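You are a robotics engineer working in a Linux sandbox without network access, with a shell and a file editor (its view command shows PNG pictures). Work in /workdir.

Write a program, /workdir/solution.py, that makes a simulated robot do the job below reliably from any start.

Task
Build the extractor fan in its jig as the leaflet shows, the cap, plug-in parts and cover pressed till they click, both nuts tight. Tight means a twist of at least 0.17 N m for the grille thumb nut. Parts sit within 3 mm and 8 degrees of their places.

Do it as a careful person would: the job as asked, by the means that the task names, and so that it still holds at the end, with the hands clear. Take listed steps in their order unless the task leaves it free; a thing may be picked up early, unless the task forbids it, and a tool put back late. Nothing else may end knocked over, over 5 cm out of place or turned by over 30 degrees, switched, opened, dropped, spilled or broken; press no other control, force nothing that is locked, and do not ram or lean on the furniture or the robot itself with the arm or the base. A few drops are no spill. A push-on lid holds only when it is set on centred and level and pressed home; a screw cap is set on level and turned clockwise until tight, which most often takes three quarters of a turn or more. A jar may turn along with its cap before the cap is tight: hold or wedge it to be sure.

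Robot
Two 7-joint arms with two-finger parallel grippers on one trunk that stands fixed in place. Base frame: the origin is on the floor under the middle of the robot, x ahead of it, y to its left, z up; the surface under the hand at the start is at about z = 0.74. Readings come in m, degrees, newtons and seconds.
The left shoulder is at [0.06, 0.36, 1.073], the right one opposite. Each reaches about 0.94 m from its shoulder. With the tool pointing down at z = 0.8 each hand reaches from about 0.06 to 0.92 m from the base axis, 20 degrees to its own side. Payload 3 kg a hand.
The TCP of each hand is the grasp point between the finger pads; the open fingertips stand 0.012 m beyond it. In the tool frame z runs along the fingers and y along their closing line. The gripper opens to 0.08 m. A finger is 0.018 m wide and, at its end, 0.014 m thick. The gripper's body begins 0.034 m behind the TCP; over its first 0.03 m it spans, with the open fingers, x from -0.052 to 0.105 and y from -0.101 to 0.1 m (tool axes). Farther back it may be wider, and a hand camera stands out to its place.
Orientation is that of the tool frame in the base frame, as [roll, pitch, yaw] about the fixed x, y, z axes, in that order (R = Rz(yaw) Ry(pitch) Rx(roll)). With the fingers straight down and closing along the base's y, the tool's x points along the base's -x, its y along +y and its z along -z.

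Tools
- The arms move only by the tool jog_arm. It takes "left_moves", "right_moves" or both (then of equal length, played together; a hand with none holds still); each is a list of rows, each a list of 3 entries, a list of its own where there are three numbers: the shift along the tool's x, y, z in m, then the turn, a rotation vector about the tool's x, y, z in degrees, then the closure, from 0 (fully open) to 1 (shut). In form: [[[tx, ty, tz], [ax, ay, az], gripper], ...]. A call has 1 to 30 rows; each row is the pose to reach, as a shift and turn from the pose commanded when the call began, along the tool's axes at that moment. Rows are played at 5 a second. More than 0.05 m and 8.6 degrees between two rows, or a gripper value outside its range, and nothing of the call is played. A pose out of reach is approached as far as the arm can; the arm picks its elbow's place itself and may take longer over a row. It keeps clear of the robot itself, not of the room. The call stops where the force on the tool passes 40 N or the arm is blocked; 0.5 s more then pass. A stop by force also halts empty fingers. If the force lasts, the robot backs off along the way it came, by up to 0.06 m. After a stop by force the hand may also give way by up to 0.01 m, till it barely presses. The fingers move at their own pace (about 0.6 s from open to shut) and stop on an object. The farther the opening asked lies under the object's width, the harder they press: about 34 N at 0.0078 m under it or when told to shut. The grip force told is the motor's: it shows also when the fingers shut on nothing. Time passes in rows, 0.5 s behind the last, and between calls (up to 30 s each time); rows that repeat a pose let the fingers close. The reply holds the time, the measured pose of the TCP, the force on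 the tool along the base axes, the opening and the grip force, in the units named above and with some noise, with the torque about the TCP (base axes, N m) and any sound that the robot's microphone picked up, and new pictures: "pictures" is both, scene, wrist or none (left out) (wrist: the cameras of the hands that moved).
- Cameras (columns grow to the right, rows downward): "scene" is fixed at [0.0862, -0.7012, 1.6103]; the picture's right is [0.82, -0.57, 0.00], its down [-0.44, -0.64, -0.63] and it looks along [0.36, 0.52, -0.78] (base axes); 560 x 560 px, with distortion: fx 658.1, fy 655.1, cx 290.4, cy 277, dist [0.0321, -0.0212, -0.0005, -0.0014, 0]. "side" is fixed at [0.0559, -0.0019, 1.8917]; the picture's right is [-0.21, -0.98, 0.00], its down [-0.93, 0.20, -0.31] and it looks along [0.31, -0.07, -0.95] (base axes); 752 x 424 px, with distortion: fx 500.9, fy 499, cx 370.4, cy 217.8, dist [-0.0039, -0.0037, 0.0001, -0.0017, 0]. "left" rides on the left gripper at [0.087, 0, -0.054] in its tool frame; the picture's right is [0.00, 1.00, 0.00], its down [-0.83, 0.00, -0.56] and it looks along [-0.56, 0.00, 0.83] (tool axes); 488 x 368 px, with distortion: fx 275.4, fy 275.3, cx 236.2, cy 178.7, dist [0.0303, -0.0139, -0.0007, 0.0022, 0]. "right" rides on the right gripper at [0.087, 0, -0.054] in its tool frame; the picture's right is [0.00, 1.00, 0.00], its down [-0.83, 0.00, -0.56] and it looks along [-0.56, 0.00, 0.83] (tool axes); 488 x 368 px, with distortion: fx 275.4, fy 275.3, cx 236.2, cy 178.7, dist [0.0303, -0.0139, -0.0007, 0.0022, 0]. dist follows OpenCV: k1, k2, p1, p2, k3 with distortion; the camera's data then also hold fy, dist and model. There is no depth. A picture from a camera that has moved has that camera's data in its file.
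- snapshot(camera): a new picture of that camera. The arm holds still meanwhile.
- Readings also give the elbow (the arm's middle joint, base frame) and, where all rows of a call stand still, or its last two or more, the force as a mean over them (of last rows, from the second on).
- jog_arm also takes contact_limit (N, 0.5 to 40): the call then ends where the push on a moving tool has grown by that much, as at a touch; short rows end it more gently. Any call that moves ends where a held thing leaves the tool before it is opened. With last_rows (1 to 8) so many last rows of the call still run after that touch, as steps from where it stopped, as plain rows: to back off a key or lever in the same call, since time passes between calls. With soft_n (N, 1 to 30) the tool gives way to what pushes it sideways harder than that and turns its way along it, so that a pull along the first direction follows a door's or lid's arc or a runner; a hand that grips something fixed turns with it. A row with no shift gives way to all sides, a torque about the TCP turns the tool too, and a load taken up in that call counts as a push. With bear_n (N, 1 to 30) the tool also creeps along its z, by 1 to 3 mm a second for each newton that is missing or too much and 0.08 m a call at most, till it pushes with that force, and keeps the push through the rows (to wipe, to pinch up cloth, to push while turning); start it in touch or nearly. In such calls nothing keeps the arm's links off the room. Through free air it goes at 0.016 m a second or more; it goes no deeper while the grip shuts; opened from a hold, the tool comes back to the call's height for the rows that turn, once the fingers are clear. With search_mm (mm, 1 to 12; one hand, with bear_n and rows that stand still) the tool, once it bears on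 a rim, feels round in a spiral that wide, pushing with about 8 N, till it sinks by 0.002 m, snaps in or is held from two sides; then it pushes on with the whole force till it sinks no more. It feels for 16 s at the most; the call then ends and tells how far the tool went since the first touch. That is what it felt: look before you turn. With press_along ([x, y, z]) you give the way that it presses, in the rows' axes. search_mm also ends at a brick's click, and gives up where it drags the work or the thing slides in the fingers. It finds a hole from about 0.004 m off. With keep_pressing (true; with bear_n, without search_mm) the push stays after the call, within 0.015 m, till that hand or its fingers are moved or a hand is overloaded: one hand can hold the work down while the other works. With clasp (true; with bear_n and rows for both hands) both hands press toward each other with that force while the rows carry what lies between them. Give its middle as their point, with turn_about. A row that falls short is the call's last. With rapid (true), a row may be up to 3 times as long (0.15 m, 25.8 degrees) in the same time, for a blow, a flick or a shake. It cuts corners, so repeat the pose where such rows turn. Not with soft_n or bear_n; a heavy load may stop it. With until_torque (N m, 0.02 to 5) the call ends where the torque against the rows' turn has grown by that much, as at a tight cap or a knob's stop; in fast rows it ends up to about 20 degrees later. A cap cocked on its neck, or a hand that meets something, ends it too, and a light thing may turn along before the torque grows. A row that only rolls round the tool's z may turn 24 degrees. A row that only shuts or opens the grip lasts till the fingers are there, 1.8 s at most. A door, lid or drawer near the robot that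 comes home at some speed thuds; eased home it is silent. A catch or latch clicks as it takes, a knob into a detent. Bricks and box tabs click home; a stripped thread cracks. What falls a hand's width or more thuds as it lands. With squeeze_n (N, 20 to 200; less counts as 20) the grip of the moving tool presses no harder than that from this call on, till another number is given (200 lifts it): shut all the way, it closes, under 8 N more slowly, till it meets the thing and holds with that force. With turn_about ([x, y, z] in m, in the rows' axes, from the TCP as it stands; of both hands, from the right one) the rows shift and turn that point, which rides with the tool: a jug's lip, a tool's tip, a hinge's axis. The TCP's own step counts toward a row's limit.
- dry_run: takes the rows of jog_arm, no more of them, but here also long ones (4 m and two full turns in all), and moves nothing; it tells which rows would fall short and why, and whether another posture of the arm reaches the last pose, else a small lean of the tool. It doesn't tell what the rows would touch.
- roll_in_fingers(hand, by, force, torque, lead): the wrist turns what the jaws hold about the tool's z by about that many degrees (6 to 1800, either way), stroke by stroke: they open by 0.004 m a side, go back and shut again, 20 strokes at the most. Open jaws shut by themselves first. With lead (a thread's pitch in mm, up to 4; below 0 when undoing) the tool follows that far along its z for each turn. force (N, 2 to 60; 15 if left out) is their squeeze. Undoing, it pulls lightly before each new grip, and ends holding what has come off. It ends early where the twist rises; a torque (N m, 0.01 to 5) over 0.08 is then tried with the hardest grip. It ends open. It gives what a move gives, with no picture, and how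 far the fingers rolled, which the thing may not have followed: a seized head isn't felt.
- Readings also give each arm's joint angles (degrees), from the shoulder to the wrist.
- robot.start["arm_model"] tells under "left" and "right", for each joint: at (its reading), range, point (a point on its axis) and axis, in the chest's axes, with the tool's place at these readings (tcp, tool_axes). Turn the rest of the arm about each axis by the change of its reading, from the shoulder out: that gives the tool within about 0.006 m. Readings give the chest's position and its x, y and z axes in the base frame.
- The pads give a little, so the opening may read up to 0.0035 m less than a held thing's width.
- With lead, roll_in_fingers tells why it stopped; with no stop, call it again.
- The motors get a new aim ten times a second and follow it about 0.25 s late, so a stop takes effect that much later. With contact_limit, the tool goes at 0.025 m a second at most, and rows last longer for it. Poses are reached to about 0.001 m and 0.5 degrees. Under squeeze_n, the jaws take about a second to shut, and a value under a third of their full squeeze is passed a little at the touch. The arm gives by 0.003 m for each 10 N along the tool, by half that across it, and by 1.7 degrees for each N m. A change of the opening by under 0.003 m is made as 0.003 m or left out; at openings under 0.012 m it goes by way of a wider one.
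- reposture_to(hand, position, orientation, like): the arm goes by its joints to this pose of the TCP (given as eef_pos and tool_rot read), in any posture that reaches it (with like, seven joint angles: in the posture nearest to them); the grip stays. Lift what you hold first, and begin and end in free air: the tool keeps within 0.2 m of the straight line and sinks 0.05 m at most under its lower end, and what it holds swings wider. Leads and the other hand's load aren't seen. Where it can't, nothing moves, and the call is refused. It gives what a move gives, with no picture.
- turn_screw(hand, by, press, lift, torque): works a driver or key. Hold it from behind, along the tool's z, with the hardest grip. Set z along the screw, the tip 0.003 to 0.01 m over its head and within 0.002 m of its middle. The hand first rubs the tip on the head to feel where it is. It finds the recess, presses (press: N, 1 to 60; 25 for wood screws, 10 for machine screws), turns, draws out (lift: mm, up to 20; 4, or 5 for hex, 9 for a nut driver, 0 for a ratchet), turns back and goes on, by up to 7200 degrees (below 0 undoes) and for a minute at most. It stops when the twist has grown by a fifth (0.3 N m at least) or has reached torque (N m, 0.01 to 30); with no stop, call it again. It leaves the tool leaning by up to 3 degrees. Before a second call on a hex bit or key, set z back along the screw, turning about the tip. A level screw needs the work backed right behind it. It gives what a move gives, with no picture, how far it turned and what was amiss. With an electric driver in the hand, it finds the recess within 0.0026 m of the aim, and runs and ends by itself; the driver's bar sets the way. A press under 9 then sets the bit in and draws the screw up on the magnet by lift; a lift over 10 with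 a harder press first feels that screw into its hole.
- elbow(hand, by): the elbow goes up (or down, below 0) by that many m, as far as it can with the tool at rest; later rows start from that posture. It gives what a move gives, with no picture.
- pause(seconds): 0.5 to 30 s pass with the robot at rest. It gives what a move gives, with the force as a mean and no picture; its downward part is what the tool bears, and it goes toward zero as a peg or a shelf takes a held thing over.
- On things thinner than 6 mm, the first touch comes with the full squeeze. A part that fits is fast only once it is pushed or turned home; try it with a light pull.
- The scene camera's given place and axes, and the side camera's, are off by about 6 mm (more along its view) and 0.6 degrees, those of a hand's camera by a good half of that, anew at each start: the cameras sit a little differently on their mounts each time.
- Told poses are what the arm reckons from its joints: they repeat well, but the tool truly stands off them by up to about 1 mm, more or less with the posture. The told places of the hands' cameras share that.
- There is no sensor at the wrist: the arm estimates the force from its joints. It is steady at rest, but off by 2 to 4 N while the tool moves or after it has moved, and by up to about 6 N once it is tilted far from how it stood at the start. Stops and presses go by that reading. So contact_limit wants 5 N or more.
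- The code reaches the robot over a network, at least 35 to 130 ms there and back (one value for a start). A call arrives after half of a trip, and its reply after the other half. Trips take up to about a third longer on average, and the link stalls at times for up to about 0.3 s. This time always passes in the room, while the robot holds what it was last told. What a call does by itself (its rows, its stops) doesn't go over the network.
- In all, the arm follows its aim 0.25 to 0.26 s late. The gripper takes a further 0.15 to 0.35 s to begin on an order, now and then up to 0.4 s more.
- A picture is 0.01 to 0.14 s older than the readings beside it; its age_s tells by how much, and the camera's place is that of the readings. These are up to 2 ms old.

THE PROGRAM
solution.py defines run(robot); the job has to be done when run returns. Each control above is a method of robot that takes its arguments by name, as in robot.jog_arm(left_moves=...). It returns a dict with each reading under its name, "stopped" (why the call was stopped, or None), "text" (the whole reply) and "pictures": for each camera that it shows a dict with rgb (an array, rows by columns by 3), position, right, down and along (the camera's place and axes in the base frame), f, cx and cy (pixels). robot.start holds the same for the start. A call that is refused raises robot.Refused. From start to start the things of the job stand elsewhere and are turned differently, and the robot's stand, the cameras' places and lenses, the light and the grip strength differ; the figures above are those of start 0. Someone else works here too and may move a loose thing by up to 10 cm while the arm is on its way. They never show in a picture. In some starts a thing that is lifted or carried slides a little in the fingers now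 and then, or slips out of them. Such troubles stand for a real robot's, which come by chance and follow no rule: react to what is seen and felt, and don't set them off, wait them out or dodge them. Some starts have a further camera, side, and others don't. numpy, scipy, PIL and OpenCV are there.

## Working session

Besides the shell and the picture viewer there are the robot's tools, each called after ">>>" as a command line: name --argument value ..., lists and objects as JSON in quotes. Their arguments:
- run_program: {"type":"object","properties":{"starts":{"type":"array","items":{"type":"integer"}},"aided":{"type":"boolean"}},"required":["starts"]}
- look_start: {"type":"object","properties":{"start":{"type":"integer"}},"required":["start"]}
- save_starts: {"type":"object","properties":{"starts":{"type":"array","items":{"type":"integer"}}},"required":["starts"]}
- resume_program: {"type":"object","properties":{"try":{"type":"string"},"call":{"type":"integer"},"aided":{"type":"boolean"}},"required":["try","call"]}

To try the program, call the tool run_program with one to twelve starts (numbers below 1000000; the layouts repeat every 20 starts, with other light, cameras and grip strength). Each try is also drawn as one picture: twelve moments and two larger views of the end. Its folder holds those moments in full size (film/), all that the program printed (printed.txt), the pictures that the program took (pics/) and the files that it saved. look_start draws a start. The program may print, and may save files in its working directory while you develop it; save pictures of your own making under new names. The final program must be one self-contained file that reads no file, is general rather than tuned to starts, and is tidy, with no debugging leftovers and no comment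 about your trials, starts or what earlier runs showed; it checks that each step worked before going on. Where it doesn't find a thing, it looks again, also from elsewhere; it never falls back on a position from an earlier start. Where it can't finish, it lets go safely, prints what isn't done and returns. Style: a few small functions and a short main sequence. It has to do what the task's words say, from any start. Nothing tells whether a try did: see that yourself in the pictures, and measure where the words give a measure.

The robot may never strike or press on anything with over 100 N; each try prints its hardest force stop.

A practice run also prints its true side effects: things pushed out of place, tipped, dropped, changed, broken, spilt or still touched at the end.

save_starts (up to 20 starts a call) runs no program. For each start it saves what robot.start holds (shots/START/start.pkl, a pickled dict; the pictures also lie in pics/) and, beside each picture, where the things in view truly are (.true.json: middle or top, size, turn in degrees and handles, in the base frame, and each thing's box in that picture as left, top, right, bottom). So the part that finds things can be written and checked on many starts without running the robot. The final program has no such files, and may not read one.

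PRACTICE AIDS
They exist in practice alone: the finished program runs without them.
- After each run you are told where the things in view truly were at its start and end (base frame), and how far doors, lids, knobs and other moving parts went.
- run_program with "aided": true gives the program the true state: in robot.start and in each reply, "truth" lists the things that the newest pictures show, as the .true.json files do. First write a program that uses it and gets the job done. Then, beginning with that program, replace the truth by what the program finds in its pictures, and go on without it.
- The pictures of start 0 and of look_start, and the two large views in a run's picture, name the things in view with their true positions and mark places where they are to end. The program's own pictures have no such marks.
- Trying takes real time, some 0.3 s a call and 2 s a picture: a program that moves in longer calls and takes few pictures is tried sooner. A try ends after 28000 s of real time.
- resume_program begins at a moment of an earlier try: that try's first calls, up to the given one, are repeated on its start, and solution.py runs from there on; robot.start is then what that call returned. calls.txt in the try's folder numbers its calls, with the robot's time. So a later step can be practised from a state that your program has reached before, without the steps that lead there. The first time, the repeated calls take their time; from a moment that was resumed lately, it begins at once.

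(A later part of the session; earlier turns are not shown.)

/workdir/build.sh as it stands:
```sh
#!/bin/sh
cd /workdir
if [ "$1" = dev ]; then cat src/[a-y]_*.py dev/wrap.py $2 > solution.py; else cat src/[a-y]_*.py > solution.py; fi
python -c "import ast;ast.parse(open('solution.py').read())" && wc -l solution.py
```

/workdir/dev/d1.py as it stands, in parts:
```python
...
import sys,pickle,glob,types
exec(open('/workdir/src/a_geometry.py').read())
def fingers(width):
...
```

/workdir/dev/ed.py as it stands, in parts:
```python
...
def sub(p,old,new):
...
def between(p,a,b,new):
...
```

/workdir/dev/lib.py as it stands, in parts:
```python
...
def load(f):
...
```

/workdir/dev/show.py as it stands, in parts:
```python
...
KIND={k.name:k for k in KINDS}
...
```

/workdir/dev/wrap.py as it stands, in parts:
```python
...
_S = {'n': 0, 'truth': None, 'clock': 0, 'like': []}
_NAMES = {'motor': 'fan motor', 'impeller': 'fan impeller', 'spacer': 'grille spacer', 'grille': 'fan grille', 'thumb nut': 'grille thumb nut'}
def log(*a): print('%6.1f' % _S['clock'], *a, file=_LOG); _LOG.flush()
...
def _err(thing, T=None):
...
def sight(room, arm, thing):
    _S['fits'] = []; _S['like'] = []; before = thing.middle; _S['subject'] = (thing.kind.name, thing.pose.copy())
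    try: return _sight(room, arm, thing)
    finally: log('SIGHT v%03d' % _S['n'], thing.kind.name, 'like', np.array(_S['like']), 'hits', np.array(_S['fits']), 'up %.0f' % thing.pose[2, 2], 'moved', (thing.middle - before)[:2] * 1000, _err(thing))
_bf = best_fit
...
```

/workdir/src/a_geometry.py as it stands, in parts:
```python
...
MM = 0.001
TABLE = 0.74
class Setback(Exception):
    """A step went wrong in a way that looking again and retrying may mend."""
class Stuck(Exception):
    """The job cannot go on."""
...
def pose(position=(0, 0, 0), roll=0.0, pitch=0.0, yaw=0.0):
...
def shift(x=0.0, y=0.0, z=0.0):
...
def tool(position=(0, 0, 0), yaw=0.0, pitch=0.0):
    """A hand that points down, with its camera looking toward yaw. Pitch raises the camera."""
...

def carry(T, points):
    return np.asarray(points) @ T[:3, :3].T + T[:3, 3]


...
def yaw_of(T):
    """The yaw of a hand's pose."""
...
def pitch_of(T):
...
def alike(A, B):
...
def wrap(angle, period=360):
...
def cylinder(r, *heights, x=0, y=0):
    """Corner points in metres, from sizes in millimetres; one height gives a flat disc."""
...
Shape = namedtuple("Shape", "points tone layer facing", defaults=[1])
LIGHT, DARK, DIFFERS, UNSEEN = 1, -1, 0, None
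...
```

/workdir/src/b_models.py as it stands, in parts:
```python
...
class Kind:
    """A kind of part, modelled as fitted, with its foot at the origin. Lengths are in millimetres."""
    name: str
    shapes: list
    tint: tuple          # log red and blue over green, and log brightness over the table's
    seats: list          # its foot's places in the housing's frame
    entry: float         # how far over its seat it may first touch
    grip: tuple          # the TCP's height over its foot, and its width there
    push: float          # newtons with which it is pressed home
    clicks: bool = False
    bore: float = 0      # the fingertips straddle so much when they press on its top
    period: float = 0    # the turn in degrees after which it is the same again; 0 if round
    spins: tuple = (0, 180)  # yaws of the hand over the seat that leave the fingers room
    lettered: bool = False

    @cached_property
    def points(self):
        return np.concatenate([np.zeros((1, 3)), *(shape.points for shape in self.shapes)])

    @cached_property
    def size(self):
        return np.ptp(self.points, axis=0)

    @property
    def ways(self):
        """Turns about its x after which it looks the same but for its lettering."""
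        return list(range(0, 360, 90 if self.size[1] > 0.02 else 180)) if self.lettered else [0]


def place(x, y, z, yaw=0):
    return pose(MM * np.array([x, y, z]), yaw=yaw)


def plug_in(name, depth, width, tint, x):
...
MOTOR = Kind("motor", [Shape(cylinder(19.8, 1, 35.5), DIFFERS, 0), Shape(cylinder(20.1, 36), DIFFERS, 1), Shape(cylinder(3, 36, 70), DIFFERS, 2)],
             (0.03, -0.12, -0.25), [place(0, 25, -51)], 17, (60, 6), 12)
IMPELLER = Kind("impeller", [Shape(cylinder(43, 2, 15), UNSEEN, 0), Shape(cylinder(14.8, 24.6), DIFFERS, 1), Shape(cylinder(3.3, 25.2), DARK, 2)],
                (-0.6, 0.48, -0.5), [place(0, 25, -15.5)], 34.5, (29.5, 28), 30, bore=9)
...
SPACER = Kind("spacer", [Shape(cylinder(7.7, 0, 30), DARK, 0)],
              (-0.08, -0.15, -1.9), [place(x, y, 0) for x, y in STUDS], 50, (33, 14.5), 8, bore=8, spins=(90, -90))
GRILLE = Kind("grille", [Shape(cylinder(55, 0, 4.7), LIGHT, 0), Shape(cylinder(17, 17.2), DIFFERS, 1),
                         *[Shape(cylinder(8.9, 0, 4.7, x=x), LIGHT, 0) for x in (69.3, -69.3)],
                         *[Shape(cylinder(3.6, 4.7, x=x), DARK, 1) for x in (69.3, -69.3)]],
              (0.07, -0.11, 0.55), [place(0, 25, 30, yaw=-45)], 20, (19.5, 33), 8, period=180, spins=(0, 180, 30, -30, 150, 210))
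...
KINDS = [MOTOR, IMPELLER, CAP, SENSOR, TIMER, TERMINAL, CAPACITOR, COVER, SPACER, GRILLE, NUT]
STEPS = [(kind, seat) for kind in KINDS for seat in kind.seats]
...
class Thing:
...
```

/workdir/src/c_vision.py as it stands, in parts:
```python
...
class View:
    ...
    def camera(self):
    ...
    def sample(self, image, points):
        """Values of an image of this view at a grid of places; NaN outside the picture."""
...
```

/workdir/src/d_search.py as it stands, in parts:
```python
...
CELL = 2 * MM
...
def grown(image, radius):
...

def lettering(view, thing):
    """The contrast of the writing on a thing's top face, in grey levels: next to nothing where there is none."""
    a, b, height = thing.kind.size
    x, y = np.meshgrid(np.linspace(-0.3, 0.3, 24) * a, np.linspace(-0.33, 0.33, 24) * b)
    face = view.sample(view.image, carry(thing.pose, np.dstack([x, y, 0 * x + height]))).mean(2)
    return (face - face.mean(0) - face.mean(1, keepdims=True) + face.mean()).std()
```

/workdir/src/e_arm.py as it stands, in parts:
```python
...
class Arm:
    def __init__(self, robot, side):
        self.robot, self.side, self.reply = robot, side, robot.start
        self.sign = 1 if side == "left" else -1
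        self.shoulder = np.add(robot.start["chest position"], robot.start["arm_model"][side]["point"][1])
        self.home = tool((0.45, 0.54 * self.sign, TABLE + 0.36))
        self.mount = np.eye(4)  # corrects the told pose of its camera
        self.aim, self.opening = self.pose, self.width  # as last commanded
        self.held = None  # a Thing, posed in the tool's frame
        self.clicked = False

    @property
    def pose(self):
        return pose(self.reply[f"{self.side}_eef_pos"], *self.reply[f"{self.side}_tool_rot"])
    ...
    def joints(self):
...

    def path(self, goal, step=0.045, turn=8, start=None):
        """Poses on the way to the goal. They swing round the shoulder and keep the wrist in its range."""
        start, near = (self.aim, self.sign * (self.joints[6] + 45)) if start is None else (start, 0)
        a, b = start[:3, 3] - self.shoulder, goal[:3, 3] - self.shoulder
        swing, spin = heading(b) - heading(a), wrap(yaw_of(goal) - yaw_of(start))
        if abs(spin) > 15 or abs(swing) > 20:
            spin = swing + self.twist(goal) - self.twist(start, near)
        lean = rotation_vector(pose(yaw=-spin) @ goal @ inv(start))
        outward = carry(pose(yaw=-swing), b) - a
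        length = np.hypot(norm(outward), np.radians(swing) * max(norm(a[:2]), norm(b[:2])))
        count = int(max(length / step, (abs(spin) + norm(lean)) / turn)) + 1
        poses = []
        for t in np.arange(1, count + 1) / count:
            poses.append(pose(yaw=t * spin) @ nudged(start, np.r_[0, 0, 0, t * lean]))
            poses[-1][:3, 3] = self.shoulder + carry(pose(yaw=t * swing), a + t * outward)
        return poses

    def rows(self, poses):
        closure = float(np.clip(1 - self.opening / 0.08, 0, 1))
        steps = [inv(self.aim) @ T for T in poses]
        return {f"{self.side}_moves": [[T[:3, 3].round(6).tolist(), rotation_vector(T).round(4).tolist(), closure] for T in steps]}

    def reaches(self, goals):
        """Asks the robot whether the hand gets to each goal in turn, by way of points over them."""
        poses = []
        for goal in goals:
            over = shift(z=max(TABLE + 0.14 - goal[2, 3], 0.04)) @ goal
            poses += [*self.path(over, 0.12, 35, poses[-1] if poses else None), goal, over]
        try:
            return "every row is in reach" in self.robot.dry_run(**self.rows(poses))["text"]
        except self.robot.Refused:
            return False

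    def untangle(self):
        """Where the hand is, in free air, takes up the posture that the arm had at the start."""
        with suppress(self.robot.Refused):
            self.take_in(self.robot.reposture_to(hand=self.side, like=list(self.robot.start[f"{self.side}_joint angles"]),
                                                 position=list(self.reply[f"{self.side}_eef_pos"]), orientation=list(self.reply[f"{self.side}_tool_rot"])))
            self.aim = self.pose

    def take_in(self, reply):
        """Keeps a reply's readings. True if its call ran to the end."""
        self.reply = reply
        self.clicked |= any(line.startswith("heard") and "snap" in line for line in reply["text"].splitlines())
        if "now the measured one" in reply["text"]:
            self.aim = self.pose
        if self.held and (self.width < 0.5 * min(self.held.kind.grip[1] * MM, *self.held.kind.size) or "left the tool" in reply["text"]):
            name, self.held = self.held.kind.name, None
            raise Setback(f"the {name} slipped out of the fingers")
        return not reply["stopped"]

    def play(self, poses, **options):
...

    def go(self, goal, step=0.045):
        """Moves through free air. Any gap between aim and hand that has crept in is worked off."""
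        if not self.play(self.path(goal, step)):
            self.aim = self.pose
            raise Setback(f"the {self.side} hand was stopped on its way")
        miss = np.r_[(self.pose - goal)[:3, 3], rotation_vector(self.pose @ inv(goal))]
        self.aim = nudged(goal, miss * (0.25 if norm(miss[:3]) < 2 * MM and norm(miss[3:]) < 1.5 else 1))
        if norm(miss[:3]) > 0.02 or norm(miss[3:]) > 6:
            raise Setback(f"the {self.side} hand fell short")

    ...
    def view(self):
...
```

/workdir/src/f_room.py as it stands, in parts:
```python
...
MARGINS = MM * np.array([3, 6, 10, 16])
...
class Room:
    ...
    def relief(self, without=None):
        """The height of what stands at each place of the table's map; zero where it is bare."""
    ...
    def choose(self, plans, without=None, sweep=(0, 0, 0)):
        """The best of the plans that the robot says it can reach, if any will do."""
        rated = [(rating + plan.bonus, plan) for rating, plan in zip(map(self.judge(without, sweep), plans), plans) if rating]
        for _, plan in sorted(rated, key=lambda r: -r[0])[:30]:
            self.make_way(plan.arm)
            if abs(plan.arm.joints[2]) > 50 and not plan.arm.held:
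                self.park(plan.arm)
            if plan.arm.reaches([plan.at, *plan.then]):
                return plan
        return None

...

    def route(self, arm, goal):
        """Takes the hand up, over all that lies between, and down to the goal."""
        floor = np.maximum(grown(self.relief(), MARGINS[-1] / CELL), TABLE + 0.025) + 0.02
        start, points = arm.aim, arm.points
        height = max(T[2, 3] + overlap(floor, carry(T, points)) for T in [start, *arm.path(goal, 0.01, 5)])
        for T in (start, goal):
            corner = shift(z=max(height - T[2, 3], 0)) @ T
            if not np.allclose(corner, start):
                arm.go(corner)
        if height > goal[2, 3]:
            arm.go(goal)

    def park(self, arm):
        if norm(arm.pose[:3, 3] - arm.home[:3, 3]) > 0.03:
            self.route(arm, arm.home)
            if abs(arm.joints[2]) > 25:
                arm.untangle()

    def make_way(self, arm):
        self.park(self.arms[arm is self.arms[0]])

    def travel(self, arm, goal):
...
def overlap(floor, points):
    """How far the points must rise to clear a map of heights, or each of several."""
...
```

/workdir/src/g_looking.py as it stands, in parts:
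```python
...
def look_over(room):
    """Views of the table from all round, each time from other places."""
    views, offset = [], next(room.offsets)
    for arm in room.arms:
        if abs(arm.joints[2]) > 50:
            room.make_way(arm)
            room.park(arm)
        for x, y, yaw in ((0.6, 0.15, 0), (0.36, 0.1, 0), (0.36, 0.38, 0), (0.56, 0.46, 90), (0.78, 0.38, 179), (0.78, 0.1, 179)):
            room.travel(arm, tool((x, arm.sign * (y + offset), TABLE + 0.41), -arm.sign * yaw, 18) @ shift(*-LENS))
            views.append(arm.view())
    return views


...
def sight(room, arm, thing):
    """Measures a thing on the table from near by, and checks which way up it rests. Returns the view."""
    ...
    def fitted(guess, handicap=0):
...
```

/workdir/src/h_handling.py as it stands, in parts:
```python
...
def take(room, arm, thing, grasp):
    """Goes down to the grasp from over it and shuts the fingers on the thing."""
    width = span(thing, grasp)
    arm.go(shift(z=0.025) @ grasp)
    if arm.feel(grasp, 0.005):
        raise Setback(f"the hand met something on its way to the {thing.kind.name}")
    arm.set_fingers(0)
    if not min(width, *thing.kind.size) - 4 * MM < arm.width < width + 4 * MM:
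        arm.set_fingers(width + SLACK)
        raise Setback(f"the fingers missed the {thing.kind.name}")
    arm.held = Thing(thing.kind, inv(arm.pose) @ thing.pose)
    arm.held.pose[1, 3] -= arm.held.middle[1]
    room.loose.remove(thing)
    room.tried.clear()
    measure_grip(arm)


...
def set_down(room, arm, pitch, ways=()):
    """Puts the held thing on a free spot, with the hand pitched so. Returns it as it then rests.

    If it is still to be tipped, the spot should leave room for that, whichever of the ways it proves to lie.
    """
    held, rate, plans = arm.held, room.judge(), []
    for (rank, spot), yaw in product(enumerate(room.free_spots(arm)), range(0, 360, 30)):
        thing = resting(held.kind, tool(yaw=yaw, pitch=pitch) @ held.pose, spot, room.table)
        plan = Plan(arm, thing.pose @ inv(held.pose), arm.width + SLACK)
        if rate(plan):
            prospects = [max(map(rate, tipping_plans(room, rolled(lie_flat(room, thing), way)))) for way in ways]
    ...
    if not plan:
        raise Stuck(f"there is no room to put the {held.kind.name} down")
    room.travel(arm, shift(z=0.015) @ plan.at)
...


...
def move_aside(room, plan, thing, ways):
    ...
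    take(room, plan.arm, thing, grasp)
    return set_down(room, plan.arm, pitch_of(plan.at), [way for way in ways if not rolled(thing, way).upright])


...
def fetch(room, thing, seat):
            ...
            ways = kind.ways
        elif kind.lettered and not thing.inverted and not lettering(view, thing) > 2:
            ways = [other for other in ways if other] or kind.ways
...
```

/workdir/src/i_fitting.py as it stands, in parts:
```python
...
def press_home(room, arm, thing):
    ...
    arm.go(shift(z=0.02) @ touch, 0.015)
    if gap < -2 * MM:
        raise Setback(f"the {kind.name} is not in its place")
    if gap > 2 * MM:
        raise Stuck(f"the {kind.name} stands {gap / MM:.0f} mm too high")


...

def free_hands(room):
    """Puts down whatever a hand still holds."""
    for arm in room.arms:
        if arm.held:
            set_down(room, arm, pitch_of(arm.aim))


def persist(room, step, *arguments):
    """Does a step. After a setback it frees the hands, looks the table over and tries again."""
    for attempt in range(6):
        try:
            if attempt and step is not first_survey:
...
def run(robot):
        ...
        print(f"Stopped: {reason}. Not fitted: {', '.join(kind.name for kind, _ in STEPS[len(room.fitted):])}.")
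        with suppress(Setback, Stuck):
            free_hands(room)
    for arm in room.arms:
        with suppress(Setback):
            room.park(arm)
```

```bash
cd /workdir; cat > dev/gauge.py <<'EOF'
import sys,glob,re,collections
from lib import *
exp={k.name:(0.813+k.seats[0][2,3]+k.size[2]+.012)*1e3 for k in KINDS}
G=collections.defaultdict(list)
for a in sys.argv[1:]:
  for f in sorted(glob.glob('../runs/%s*/log.txt'%a)):
    z=None; h=813
    for l in open(f):
        if ' CAL ' in l: h=float(l.split()[-1].strip(']'))
        if re.search(r'(bear|shove)<press_home',l) and 'ease_off' not in l: z=float(re.search(r'\[(.*?)\]',l).group(1).split()[2])
        m=re.search(r'HOME (.*) clicked (\w+)',l)
        if m and z: G[m.group(1)].append('%.1f%s'%(z-exp[m.group(1)]-(h-813),'' if m.group(2)=='True' or not [k for k in KINDS if k.name==m.group(1)][0].clicks else '!'))
for k,v in G.items(): print(k,' '.join(v))
EOF
cd dev; python gauge.py 026; cd ..; for d in runs/026*; do echo $d; grep -v "   \. " $d/log.txt | grep -B3 SETBACK | grep -v DRY | cut -c1-230 | head -14; done | grep -v "^--" | grep -v "fell short" | head -70
```

```text
runs/026_start110
 160.7 PLAN fetch 96 right [408.87 188.88 769.6 ] twist -103 pitch -0 ease 1.00 bonus -0.00 then ease 1.00 twist -83
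 168.2 SIGHT v028 impeller like [0.68] hits [0.82 0.49 0.23 0.8  0.83 0.82 0.84 0.5  0.16 0.82] up 1 moved [-0.27 -1.25] err [ 0.6 -0.4 -0.3] yaw 135.0 tilt 0
 173.3 GRIP v029 impeller [-0.19 -0.22  0.  ] hit 0.62 err [ 0.8 -0.7 -0.3] yaw 135.0 tilt 0
 174.8 SETBACK Setback the impeller slipped out of the fingers
 237.8 PLAN fetch 96 right [399.76 183.53 769.6 ] twist -103 pitch -0 ease 1.00 bonus -0.00 then ease 1.00 twist -83
 245.3 SIGHT v042 impeller like [0.69] hits [0.8  0.83 0.63 0.79 0.8  0.79 0.83 0.6  0.14 0.79] up 1 moved [ 0.11 -0.98] err [-0.1 -0.5 -0.3] yaw 130.0 tilt 0
 250.2 GRIP v043 impeller [-0.22 -0.22  0.  ] hit 0.54 err [ 0.1 -0.5 -0.3] yaw 136.0 tilt 0
 251.6 SETBACK Setback the impeller slipped out of the fingers
runs/026_start111
 266.3 PLAN set_down 461 None None 
 266.3 SETBACK Stuck there is no room to put the damp sensor down
runs/026_start112
 104.6 PART motor
 104.6 PLAN fetch 96 right [457.56 113.69 799.77] twist -5 pitch -0 ease 1.00 bonus -0.00 then ease 1.00 twist -80
 124.5 SIGHT v025 motor like [-1.   -0.21] hits [0.02 0.   0.02 0.02 0.01 0.01 0.01 0.01 0.   0.01 0.01 0.01 0.01 0.   0.01 0.03 0.04 0.01 0.02 0.04 0.08 0.05 0.03 0.08 0.02 0.05 0.03 0.07 0.05 0.06] up 1 moved [0. 0.] err [ 26.6 
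 124.5 SETBACK Setback the motor is not where it was
 858.2 GRIP v089 grille [ 0.24  0.28 -0.01] hit 0.86 err [ 0.3  0.4 -0.6] yaw 172.0 tilt 0
 863.9 HAND v090 grille housing [ 1.09 -0.79  0.07  0.07] held [-0.56 -0.75 -0.05  0.34 -0.05 -0.29] hits 1.0 0.74 err [ 0.5 -0.6  0.3] yaw 90.0 tilt 0
 883.4 HOME grille clicked False
 883.4 SETBACK Stuck the grille stands 2 mm too high
runs/026_start113
 394.7 PLAN fetch 2 None None 
 394.7 PLAN fetch 2 right [ 600.75 -297.77  756.52] twist -60 pitch -30 ease 1.00 bonus 0.00 
 399.9 SIGHT v046 timer module like [-0.49] hits [0.13 0.19 0.14 0.05 0.08 0.14 0.19 0.19 0.18 0.18 0.18 0.2  0.25 0.22 0.18 0.26 0.3  0.26 0.25 0.27] up -0 moved [0. 0.] err [-29.2 -75.1  -0.1] yaw -8.0 tilt 90
 399.9 SETBACK Setback the timer module is not where it was
runs/026_start114
 568.7 PLAN fetch 8 left [ 396.55 -315.89  767.01] twist -17 pitch -0 ease 0.53 bonus -0.00 then ease 1.00 twist 83
 579.3 SIGHT v059 wiring cover like [0.77] hits [0.51 0.44 0.28 0.75 0.45 0.5  0.42 0.33 0.74 0.69] up 1 moved [-1.97 -0.16] err [-2.4 -0.1  0. ] yaw -36.0 tilt 0
 584.5 GRIP v060 wiring cover [ 1.26 -0.99 -0.47] hit 0.57 err [-0.5  0.6  0. ] yaw -36.0 tilt 0
 588.3 SETBACK Setback the wiring cover slipped out of the fingers
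 814.6 PLAN fetch 96 None None 
 818.3 PLAN way_aside 384 right [ 605.16 -106.19  758.4 ] twist 20 pitch -30 ease 1.00 bonus -0.05 
 822.8 SIGHT v085 thumb nut like [0.24 0.28 0.34] hits [0.16 0.16 0.2  0.15 0.12 0.22 0.18 0.09 0.24 0.21 0.21 0.14 0.12 0.21 0.24 0.05 0.1  0.21 0.21 0.15 0.28 0.29 0.34 0.31 0.16 0.31 0.35 0.18 0.31 0.34] up 1 moved [0. 0.] err 
 822.8 SETBACK Setback the thumb nut is not where it was
runs/026_start115
runs/026_start116
runs/026_start117
 215.8 PART shaft cap
 220.3 PLAN fetch 96 left [498.28 127.5  755.24] twist -17 pitch -0 ease 1.00 bonus -0.00 then ease 1.00 twist 84
 224.7 SIGHT v031 shaft cap like [-1. -1.] hits [0.07 0.04 0.09 0.04 0.07 0.04 0.07 0.06 0.07 0.04 0.04 0.07 0.06 0.07 0.04 0.   0.   0.04 0.   0.   0.02 0.02 0.06 0.04 0.   0.02 0.   0.02 0.06 0.04] up 1 moved [0. 0.] err [68.3 1
 224.7 SETBACK Setback the shaft cap is not where it was
 415.3 GRIP v055 timer module [-0.95 -0.01 -0.13] hit 0.68 err [ 0.6 -1.7  0.5] yaw 137.0 tilt 90
 415.3 PLAN set_down 528 right [ 481.46 -566.54  756.11] twist 101 pitch -20 ease 1.00 bonus 3.28 
runs/026_start118
  95.6 PLAN fetch 96 right [426.7  259.26 800.23] twist -44 pitch -0 ease 1.00 bonus -0.00 then ease 1.00 twist -90
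 114.5 SIGHT v025 motor like [0.74 0.55] hits [0.84 0.34 0.8  0.79 0.3  0.83 0.68 0.78 0.79 0.85 0.31 0.29 0.3  0.3  0.25 0.2  0.21 0.27 0.18 0.24] up 1 moved [-1.66 -0.21] err [-1.   0.1  0.2] yaw 114.0 tilt 0
 120.2 GRIP v026 motor [0.47 0.33 0.  ] hit 0.67 err [-1.1 -0.3  0.2] yaw 114.0 tilt 0
 121.7 SETBACK Setback the motor slipped out of the fingers
 619.0 PLAN fetch 8 right [ 428.52 -335.18  767.23] twist -55 pitch -0 ease 0.58 bonus -0.00 then ease 1.00 twist -83
 622.5 SIGHT v071 wiring cover like [0.92] hits [0.92 0.6  0.51 0.49 0.43 0.92 0.61 0.52 0.49 0.4 ] up 1 moved [-0.25 -0.12] err [-0.7  0.7  0.2] yaw -96.0 tilt 0
 627.4 GRIP v072 wiring cover [-0.32  0.35  0.03] hit 0.66 err [-0.4  0.6  0.2] yaw -96.0 tilt 0
 628.7 SETBACK Setback the wiring cover slipped out of the fingers
runs/026_start119
 306.4 PART timer module
 312.6 PLAN fetch 2 right [ 570.64 -322.21  756.75] twist -100 pitch -30 ease 1.00 bonus 0.00 
 317.7 SIGHT v039 timer module like [-0.46] hits [0.08 0.09 0.09 0.14 0.08 0.09 0.03 0.08 0.08 0.02 0.11 0.09 0.09 0.09 0.07 0.06 0.04 0.1  0.11 0.05] up 0 moved [0. 0.] err [27.4 89.7  0.2] yaw -140.0 tilt 90
 317.7 SETBACK Setback the timer module is not where it wasTraceback (most recent call last):
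  File "/workdir/dev/gauge.py", line 9, in <module>
    if ' CAL ' in l: h=float(l.split()[-1].strip(']'))
                       ~~~~~^^^^^^^^^^^^^^^^^^^^^^^^^^
ValueError: could not convert string to float: ''
```

```bash
cd /workdir; sed -i 's/h=float(l.split()\[-1\].strip("]"))/X/; s/h=float(l.split()\[-1\].strip(.\].))/h=float(l.replace("]"," ").split()[-1])/' dev/gauge.py; cd dev; python gauge.py 026; cd ..; for s in 110 114 118; do grep -B3 "slipped out" runs/026_start$s/log.txt | grep -v GRIP | cut -c1-330 | sed 's/F \[.*q \[[^]]*\]//' ; done
```

```text
motor -0.1 1.2 -0.5 0.4 0.2 -0.3 -0.0 -0.5 -0.5 -0.6
impeller 0.1 1.4 1.0 -0.6 0.1 -0.3 0.1 -0.7 -0.3 -0.6
shaft cap 0.1 1.1 -0.3 0.7 0.4 -0.2 0.4 -0.4 -0.2 0.5
damp sensor -0.5 -0.2 -0.1 0.2 -0.3 0.3 -0.9 -0.5 -0.7
timer module 0.2 1.3 -1.2 -0.3 -0.5 0.1 -0.3 -0.4
terminal block 0.0 -0.6 -0.7 -0.1 -0.4 0.1 -0.1 -0.3
capacitor -0.2 1.5 -1.0 -0.0 -0.6 -0.2 -0.4 -0.2
wiring cover -0.3 -0.7 0.1 -0.0 -0.6 -0.0 -0.7 -0.5
spacer 0.1 -0.1 -0.5 -0.4 -0.8 -0.6 0.2 0.4 -0.3 -0.3 0.1 0.1 -0.5 -0.5 0.0 -0.1
grille 0.6 2.6 -0.0 0.6 0.2 0.7 0.3 0.4
thumb nut 0.0 -0.3 0.5 0.2 0.1 0.2 -0.6 -0.7 0.1 0.1 -0.6 -0.3 -0.1 -0.1
 173.3    . r stay<view<measure_grip       [408.1 187.5 769.2] [-179.9, 0.0, -179.9] w27.1  
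 174.8    . r go<route<set_in              [408.4 186.9 905.9] [-179.9, 0.0, -179.8] w0.0  stopped in row 4 (right hand): the held thing left the tool; the commanded pose is now the measured one
 174.8 SETBACK Setback the impeller slipped out of the fingers
--
 250.2    . r stay<view<measure_grip       [399.9 182.8 769. ] [-179.9, 0.0, -179.9] w27.1  
 251.6    . r go<route<set_in              [399.8 182.7 905.4] [-179.9, 0.0, -179.9] w0.0  stopped in row 4 (right hand): the held thing left the tool; the commanded pose is now the measured one
 251.6 SETBACK Setback the impeller slipped out of the fingers
 585.8    . l go<route<set_in              [ 394.  -316.2  887. ] [-179.9, 0.1, 53.7] w39.5  
 588.3    . l go<route<set_in              [ 503.9 -149.7  887.5] [180.0, 0.3, 125.1] w0.0  heard: thud | stopped in row 10 (left hand): the held thing left the tool; the commanded pose is now the measured one
 588.3 SETBACK Setback the wiring cover slipped out of the fingers
 120.2    . r stay<view<measure_grip       [425.  258.3 799.8] [-179.9, 0.0, -120.0] w5.9  
 121.7    . r go<route<set_in              [424.6 258.9 940.4] [-179.9, 0.0, -120.0] w0.0  stopped in row 4 (right hand): the held thing left the tool; the commanded pose is now the measured one
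 121.7 SETBACK Setback the motor slipped out of the fingers
--
 627.4    . r stay<view<measure_grip       [ 427.1 -335.6  766.7] [180.0, 0.0, 174.5] w39.4  
 628.7    . r go<route<set_in              [ 427.6 -335.2  885.2] [180.0, -0.1, 174.6] w29.3  stopped in row 3 (right hand): the held thing left the tool; the commanded pose is now the measured one
 628.7 SETBACK Setback the wiring cover slipped out of the fingers
```

```bash
cd /workdir; grep -h LETTER runs/026*/log.txt | awk '{print $NF}' | sort -n | tr '\n' ' '; echo; grep LETTER runs/026*/log.txt | awk '$NF>1.3 && $NF<6' | cut -c6-90; cd dev; python crop.py 90 $(grep LETTER ../runs/026*/log.txt | awk '$NF>1.3 && $NF<6' | sed 's/.*026_start\([0-9]*\).*LETTER v\([0-9]*\).*/026:\1:\2/')
```

```text
0.308 0.323 0.405 0.441 0.442 0.460 0.472 0.510 0.521 0.536 0.582 0.597 0.610 0.617 0.621 0.639 0.656 0.686 0.716 0.734 0.745 0.759 0.769 0.770 0.927 0.930 0.968 1.072 1.100 1.125 1.149 1.340 2.468 2.538 3.328 3.482 4.347 4.576 5.538 6.327 6.417 7.585 7.981 8.798 9.443 9.495 10.253 10.280 10.284 10.666 10.955 11.192 11.540 11.556 12.529 12.684 12.778 12.910 13.101 13.184 13.377 13.489 13.600 13.721 14.561 14.788 14.825 14.865 15.222 16.100 16.350 16.491 16.691 16.890 17.577 17.696 17.716 18.144 18.331 19.929 23.420 23.596 24.122 
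026_start111/log.txt: 261.4 LETTER v036 damp sensor up -0 2.538
026_start112/log.txt: 353.2 LETTER v049 damp sensor up -0 1.340
026_start112/log.txt: 389.3 LETTER v052 damp sensor up -0 3.328
026_start113/log.txt: 335.3 LETTER v041 damp sensor up -0 2.468
026_start115/log.txt: 267.4 LETTER v036 damp sensor up -0 5.538
026_start116/log.txt: 300.3 LETTER v039 damp sensor up -0 4.576
026_start118/log.txt: 329.5 LETTER v049 damp sensor up -0 4.347
026_start119/log.txt: 248.4 LETTER v034 damp sensor up 0 3.482
```

View /workdir/dev/v/a.png

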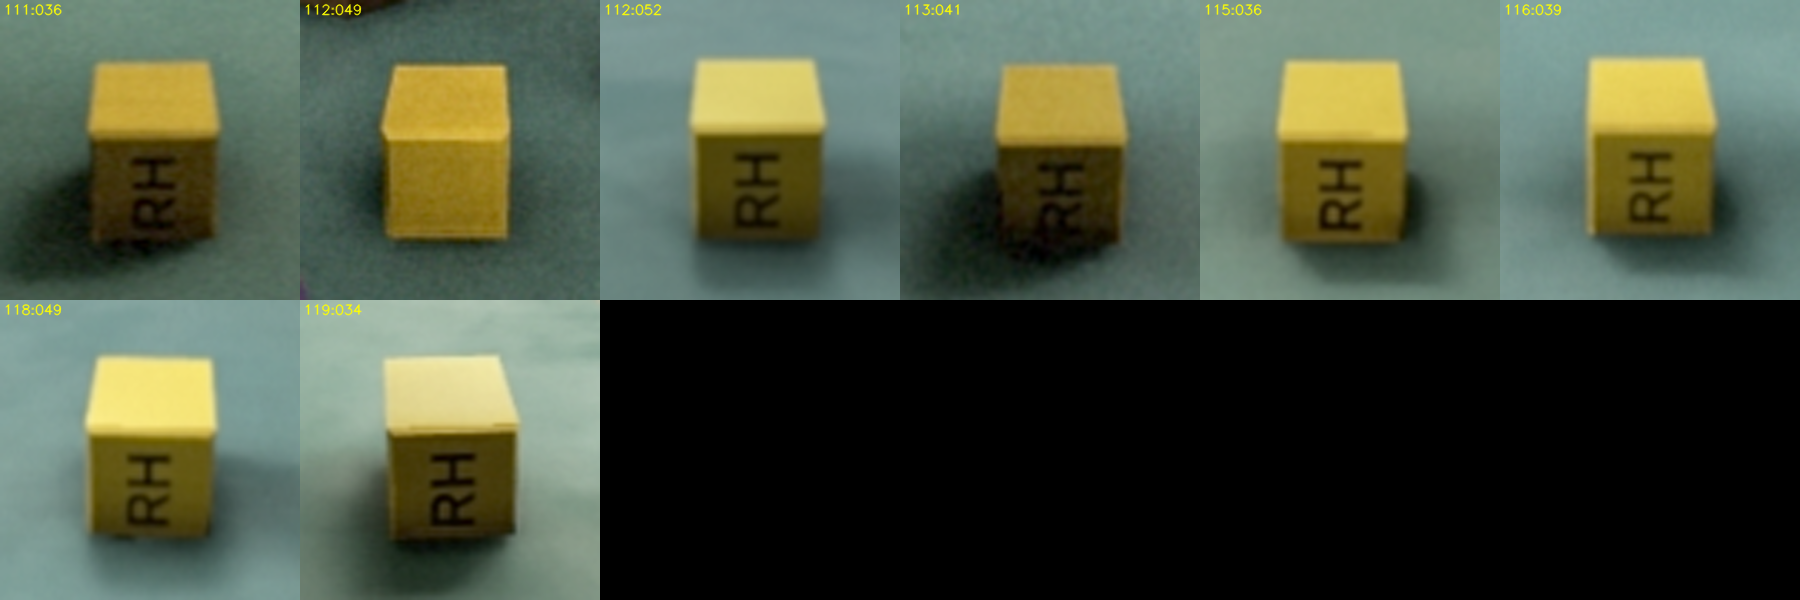

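```bash
cd /workdir/dev; cat > d21.py <<'EOF'
from show import *
import multiprocessing as mp
cv2.setNumThreads(1)
def one(f):
    v=load(f); p=v.pic; k=KIND[p['subject'][0]]
    if not k.lettered: return
    room=Room.__new__(Room); room.doubts=[]; room.table=.74; room.housing=p['housing']; room.leaflet=p['leaflet']; room.fitted=[Thing(KIND[n],T) for n,T in p['fitted']]
    a=v.arm; a.view=lambda: v; th=Thing(k,p['subject'][1].copy())
    try: sight(room,a,th)
    except Setback: return
    if not abs(pitch_of(v.tool)+30*(abs(th.pose[2,2])<.5))<3: return
    if not th.upright and th.pose[:3,2]@(v.camera[:3,3]-th.middle)<.05: return
    A,B,h=k.size; x,y=np.meshgrid(np.linspace(-.3,.3,24)*A,np.linspace(-.33,.33,24)*B)
    return f[8:26],k.name,v.sample(v.image,carry(th.pose,np.dstack([x,y,0*x+h])))
if __name__=='__main__':
    fs=[f for a in sys.argv[1:] for f in sorted(glob.glob('../runs/%s*/v*sight.pkl'%a))]
    with mp.Pool(2) as p: R=[r for r in p.map(one,fs) if r]
    pickle.dump(R,open('v/faces.pkl','wb'))
EOF
OMP_NUM_THREADS=1 python d21.py 023 024 026; cat > d22.py <<'EOF'
import pickle,numpy as np,cv2
np.set_printoptions(precision=2,suppress=True,linewidth=200)
R=pickle.load(open('v/faces.pkl','rb'))
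def res(f): return f-f.mean(0)-f.mean(1,keepdims=True)+f.mean((0,1))
base=np.array([res(r[2].mean(2)).std() for r in R]); lab=base>2
print(len(R),lab.sum())
def test(name,fn):
    v=np.array([fn(r[2]) for r in R]); print('%-22s blank top'%name,np.sort(v[~lab])[-4:],'lettered low',np.sort(v[lab])[:4],'ratio %.2f'%(v[lab].min()/v[~lab].max()))
test('abs',lambda f:res(f.mean(2)).std())
for p in (.5,.75,1):
  for c in (0,15,40):
    test('pow%s c%d'%(p,c),lambda f:100*res(f.mean(2)).std()/(f.mean()+c)**p)
    test('rg pow%s c%d'%(p,c),lambda f:100*res(f[...,:2].mean(2)).std()/(f[...,:2].mean()+c)**p)
for s in (1,1.5):
    test('blur%s rg sqrt'%s,lambda f:100*res(cv2.GaussianBlur(f[...,:2].mean(2),(0,0),s)).std()/(f[...,:2].mean())**.5)
    test('blur%s rg c40'%s,lambda f:100*res(cv2.GaussianBlur(f[...,:2].mean(2),(0,0),s)).std()/(f[...,:2].mean()+40))
EOF
python d22.py
```

```text
157 86
abs                    blank top [1.13 1.13 1.15 1.34] lettered low [2.47 2.54 3.28 3.33] ratio 1.84
pow0.5 c0              blank top [32.02 32.06 32.24 57.49] lettered low [65.54 69.94 72.23 72.45] ratio 1.14
rg pow0.5 c0           blank top [29.35 30.44 30.97 58.77] lettered low [71.31 75.64 77.4  78.3 ] ratio 1.21
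pow0.5 c15             blank top [19.25 19.55 21.52 22.1 ] lettered low [46.34 47.78 54.24 57.94] ratio 2.10
rg pow0.5 c15          blank top [18.18 19.4  20.96 23.68] lettered low [54.48 56.44 63.95 69.06] ratio 2.30
pow0.5 c40             blank top [13.38 13.66 14.21 15.55] lettered low [34.23 34.33 42.05 43.42] ratio 2.20
rg pow0.5 c40          blank top [13.77 13.94 15.3  15.59] lettered low [41.86 42.06 51.71 53.83] ratio 2.69
pow0.75 c0             blank top [22.57 25.22 27.04 45.27] lettered low [22.18 23.67 26.67 28.83] ratio 0.49
rg pow0.75 c0          blank top [20.68 23.17 25.1  45.  ] lettered low [20.98 22.45 24.53 28.28] ratio 0.47
pow0.75 c15            blank top [ 8.76  8.84  9.41 10.79] lettered low [19.8  20.77 21.03 21.9 ] ratio 1.84
rg pow0.75 c15         blank top [ 8.07  8.54  8.89 11.51] lettered low [19.69 20.99 22.24 23.13] ratio 1.71
pow0.75 c40            blank top [5.07 5.17 5.56 5.78] lettered low [12.57 12.8  14.95 15.8 ] ratio 2.17
rg pow0.75 c40         blank top [4.85 5.2  5.7  5.98] lettered low [14.98 15.36 17.74 17.89] ratio 2.51
pow1 c0                blank top [17.85 20.28 22.95 35.65] lettered low [6.2  6.71 7.8  9.44] ratio 0.17
rg pow1 c0             blank top [15.51 17.63 20.34 34.46] lettered low [5.82 6.32 6.66 8.12] ratio 0.17
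pow1 c15               blank top [3.99 4.   4.11 5.27] lettered low [5.68 6.12 7.03 8.3 ] ratio 1.08
rg pow1 c15            blank top [3.58 3.76 3.77 5.6 ] lettered low [5.35 5.77 6.16 7.37] ratio 0.96
pow1 c40               blank top [1.92 1.95 2.15 2.18] lettered low [4.62 4.78 4.98 5.31] ratio 2.12
rg pow1 c40            blank top [1.82 1.94 2.08 2.34] lettered low [4.71 5.05 5.36 5.47] ratio 2.01
blur1 rg sqrt          blank top [18.76 19.65 20.36 36.09] lettered low [42.18 47.24 49.25 53.45] ratio 1.17
blur1 rg c40           blank top [1.17 1.34 1.35 1.43] lettered low [2.62 2.99 3.7  3.86] ratio 1.83
blur1.5 rg sqrt        blank top [14.33 14.95 16.49 27.53] lettered low [31.14 35.04 36.94 37.23] ratio 1.13
blur1.5 rg c40         blank top [1.02 1.09 1.09 1.1 ] lettered low [1.94 2.36 2.63 2.74] ratio 1.76
```

```bash
cd /workdir/dev; python - <<'EOF'
from ed import *
between('src/d_search.py','def lettering',None,'''def lettering(view, thing):
    """The contrast of the writing on a thing's top face: under 1 where there is only the picture's grain."""
    a, b, height = thing.kind.size
    x, y = np.meshgrid(np.linspace(-0.3, 0.3, 24) * a, np.linspace(-0.33, 0.33, 24) * b)
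    face = view.sample(view.image, carry(thing.pose, np.dstack([x, y, 0 * x + height])))[..., :2].mean(2)
    return 4 * (face - face.mean(0) - face.mean(1, keepdims=True) + face.mean()).std() / np.sqrt(face.mean() + 40)
''')
sub('src/h_handling.py','lettering(view, thing) > 2','lettering(view, thing) > 1')
between('src/e_arm.py','    def path(','        a, b = start','''    @property
    def tangled(self):
        """True if the elbow or the wrist has wandered far from its usual posture."""
        return abs(self.joints[2]) > 50 or (abs(self.joints[4]) > 90 and self.joints[5] < 0)

    def path(self, goal, step=0.045, turn=8, start=None):
        """Poses on the way to the goal. They swing round the shoulder and keep the wrist in its range."""
        start = self.aim if start is None else start
        near = np.clip(self.sign * (self.joints[4] + self.joints[6] + 45), -25, 25)
''')
sub('src/e_arm.py','''    def rows(self, poses):''','''    def crossing(self, start, goal, step=0.045, turn=8):
        """Poses on the way across the table. A leaning hand is righted to turn, or its wrist may wind into a dead end."""
        turning = abs(wrap(yaw_of(goal) - yaw_of(start))) > 20
        poses = [start]
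        for T in [tool(end[:3, 3], yaw_of(end)) for end in (start, goal) if turning] + [goal]:
            poses += self.path(T, step, turn, poses[-1])
        return poses[1:]

    def rows(self, poses):''')
between('src/e_arm.py','    def reaches(','    def take_in','''    def reaches(self, goals):
        """Asks the robot whether the hand gets to each goal in turn, by way of points over them."""
        poses = [raised(self.aim, TABLE + 0.14)]
        for goal in goals:
            over = raised(goal, TABLE + 0.14)
            poses += [*self.crossing(poses[-1], over, 0.15, 60), goal, over]
        try:
            return "every row is in reach" in self.robot.dry_run(**self.rows(poses))["text"]
        except self.robot.Refused:
            return False

    def untangle(self):
        """Rises as far as it can, and goes home by its joints, into the posture that it had at the start."""
        self.aim = self.pose
        self.play(self.path(raised(self.aim, self.home[2, 3])))
        with suppress(self.robot.Refused):
            self.take_in(self.robot.reposture_to(hand=self.side, position=self.home[:3, 3].tolist(), orientation=[180, 0, 180],
                                                 like=list(self.robot.start[f"{self.side}_joint angles"])))
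        self.aim = self.pose

''')
between('src/e_arm.py','    def go(','            self.aim = self.pose','''    def go(self, goal, step=0.045):
        self.follow(self.path(goal, step))

    def follow(self, poses):
        """Moves through free air. Any gap between aim and hand that has crept in is worked off."""
        goal = poses[-1]
        if not self.play(poses):
''')
sub('src/a_geometry.py','''def carry(''','''def raised(T, height):
    return shift(z=max(height - T[2, 3], 0)) @ T


def carry(''')
between('src/f_room.py','    def route(','    def make_way','''    def route(self, arm, goal):
        """Takes the hand up, over all that lies between, and down to the goal."""
        floor = np.maximum(grown(self.relief(), MARGINS[-1] / CELL), TABLE + 0.025) + 0.02
        points = arm.points
        height = max(T[2, 3] + overlap(floor, carry(T, points)) for T in [arm.aim, *arm.crossing(arm.aim, goal, 0.01, 5)])
        if height > arm.aim[2, 3]:
            arm.go(raised(arm.aim, height))
        arm.follow(arm.crossing(arm.aim, raised(goal, height)))
        if height > goal[2, 3]:
            arm.go(goal)

    def park(self, arm):
        """Takes the hand home, and there eases the arm's posture if need be."""
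        if not alike(arm.pose, arm.home):
            if not arm.tangled or not arm.held:
                with suppress(Setback):
                    self.route(arm, arm.home)
            if not alike(arm.pose, arm.home) or arm.tangled or abs(arm.joints[2]) > 25:
                arm.untangle()

''')
sub('src/f_room.py','''            if not arm.tangled or not arm.held:
                with suppress(Setback):
                    self.route(arm, arm.home)
''','''            with suppress(Setback):
                self.route(arm, arm.home)
''')
sub('src/f_room.py','if abs(plan.arm.joints[2]) > 50 and not plan.arm.held:','if plan.arm.tangled and not plan.arm.held:')
sub('src/g_looking.py','''        if abs(arm.joints[2]) > 50:
            room.make_way(arm)
            room.park(arm)
''','')
sub('src/h_handling.py','raise Stuck(f"there is no room to put','raise Setback(f"there is no room to put')
between('src/i_fitting.py','def free_hands','def persist','''def free_hands(room):
    """Takes the hands clear, and puts down whatever they still hold."""
    for arm in room.arms:
        room.park(arm)
    for arm in room.arms:
        if arm.held:
            set_down(room, arm, arm.pitch)
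            room.park(arm)


''')
sub('src/e_arm.py','''        self.clicked = False

    @property
    def pose''','''        self.pitch = 0  # of the hand when it took that
        self.clicked = False

    @property
    def pose''')
sub('src/h_handling.py','    arm.held = Thing(thing.kind, inv(arm.pose) @ thing.pose)\n','    arm.held, arm.pitch = Thing(thing.kind, inv(arm.pose) @ thing.pose), pitch_of(grasp)\n')
sub('src/h_handling.py','set_down(room, plan.arm, pitch_of(plan.at), [way','set_down(room, plan.arm, plan.arm.pitch, [way')
sub('src/i_fitting.py','''        with suppress(Setback, Stuck):
            free_hands(room)
    for arm in room.arms:
        with suppress(Setback):
            room.park(arm)
''','''    with suppress(Setback):
        free_hands(room)
''')
sub('src/i_fitting.py','if gap < -2 * MM:','if gap < -3 * MM:')
sub('src/i_fitting.py','if gap > 2 * MM:','if gap > 3 * MM:')
sub('src/b_models.py','Shape(cylinder(17, 17.2), DIFFERS, 1),','Shape(cylinder(17, 17.2), DIFFERS, 1), Shape(cylinder(15, 18), UNSEEN, -1),')
EOF
cd /workdir; sed -n '/^def persist/,$p' src/i_fitting.py
```

```text
def persist(room, step, *arguments):
    """Does a step. After a setback it frees the hands, looks the table over and tries again."""
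    for attempt in range(6):
        try:
            if attempt and step is not first_survey:
                free_hands(room)
                survey(room)
            return step(room, *arguments)
        except Setback as setback:
            print(f"Trying again: {setback}.")
            last = setback
    raise Stuck(last)


def run(robot):
    room = Room(robot)
    try:
        persist(room, first_survey)
        persist(room, clear_round_jig)
        for kind, seat in STEPS:
            persist(room, fit_part, kind, seat)
    except (Stuck, robot.Refused) as reason:
        print(f"Stopped: {reason}. Not fitted: {', '.join(kind.name for kind, _ in STEPS[len(room.fitted):])}.")
    with suppress(Setback):
        free_hands(room)
```

```bash
cd /workdir; cat > dev/x3.py <<'EOF'


# ======== fault injection: each chosen part is dropped once ========
_set_in = set_in
def set_in(room, arm, fitted):
    rng, kind = _S['rng'], arm.held.kind
    log('FETCHED', kind.name, _err(arm.held, arm.pose))
    if kind in _S['drop']:
        _S['drop'].remove(kind)
        h = rng.uniform(0.04, 0.12)
        arm.go(shift(z=h) @ arm.aim)
        arm.held = None; arm.opening = arm.width + 0.012
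        d = rng.normal(size=2) * 0.02
        arm.play(arm.path(shift(*d, 0.03) @ arm.aim, 0.015) + [shift(*d, 0.03) @ arm.aim] * 2)
        arm.view()
        log('DROP', kind.name, 'from %.0f' % (h * 1000), [(t['centre'], t['tilt']) for t in _S['truth'] if t['name'] == _NAMES.get(kind.name, kind.name)])
        raise Setback('dropped on purpose')
    return _set_in(room, arm, fitted)

def run(robot):
    room = Room(robot)
    _S['rng'] = rng = np.random.default_rng(int(robot.start['right_eef_pos'][0] * 1e4))
    _S['drop'] = [k for k in KINDS if rng.random() < (0.35 if k.lettered or k in (IMPELLER, GRILLE) else 0.8)]
    try:
        persist(room, first_survey); persist(room, clear_round_jig)
        for kind, seat in STEPS:
            try: persist(room, fit_part, kind, seat)
            except Stuck as e:
                print('FAILED', kind.name, e); log('FAILED', kind.name, e)
                with suppress(Setback): free_hands(room)
                room.fitted.append(Thing(kind, seat))
                if kind is MOTOR or kind is SPACER: break
        free_hands(room)
    except Exception: log('CRASH', _tb.format_exc()); raise
EOF
sed -i "s/'hits', np.array(_S\['fits'\])/'hits', np.array(_S['fits']).reshape(-1, 5).max(1)/" dev/wrap.py; ./build.sh dev dev/x3.py
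```

```text
1453 solution.py
```

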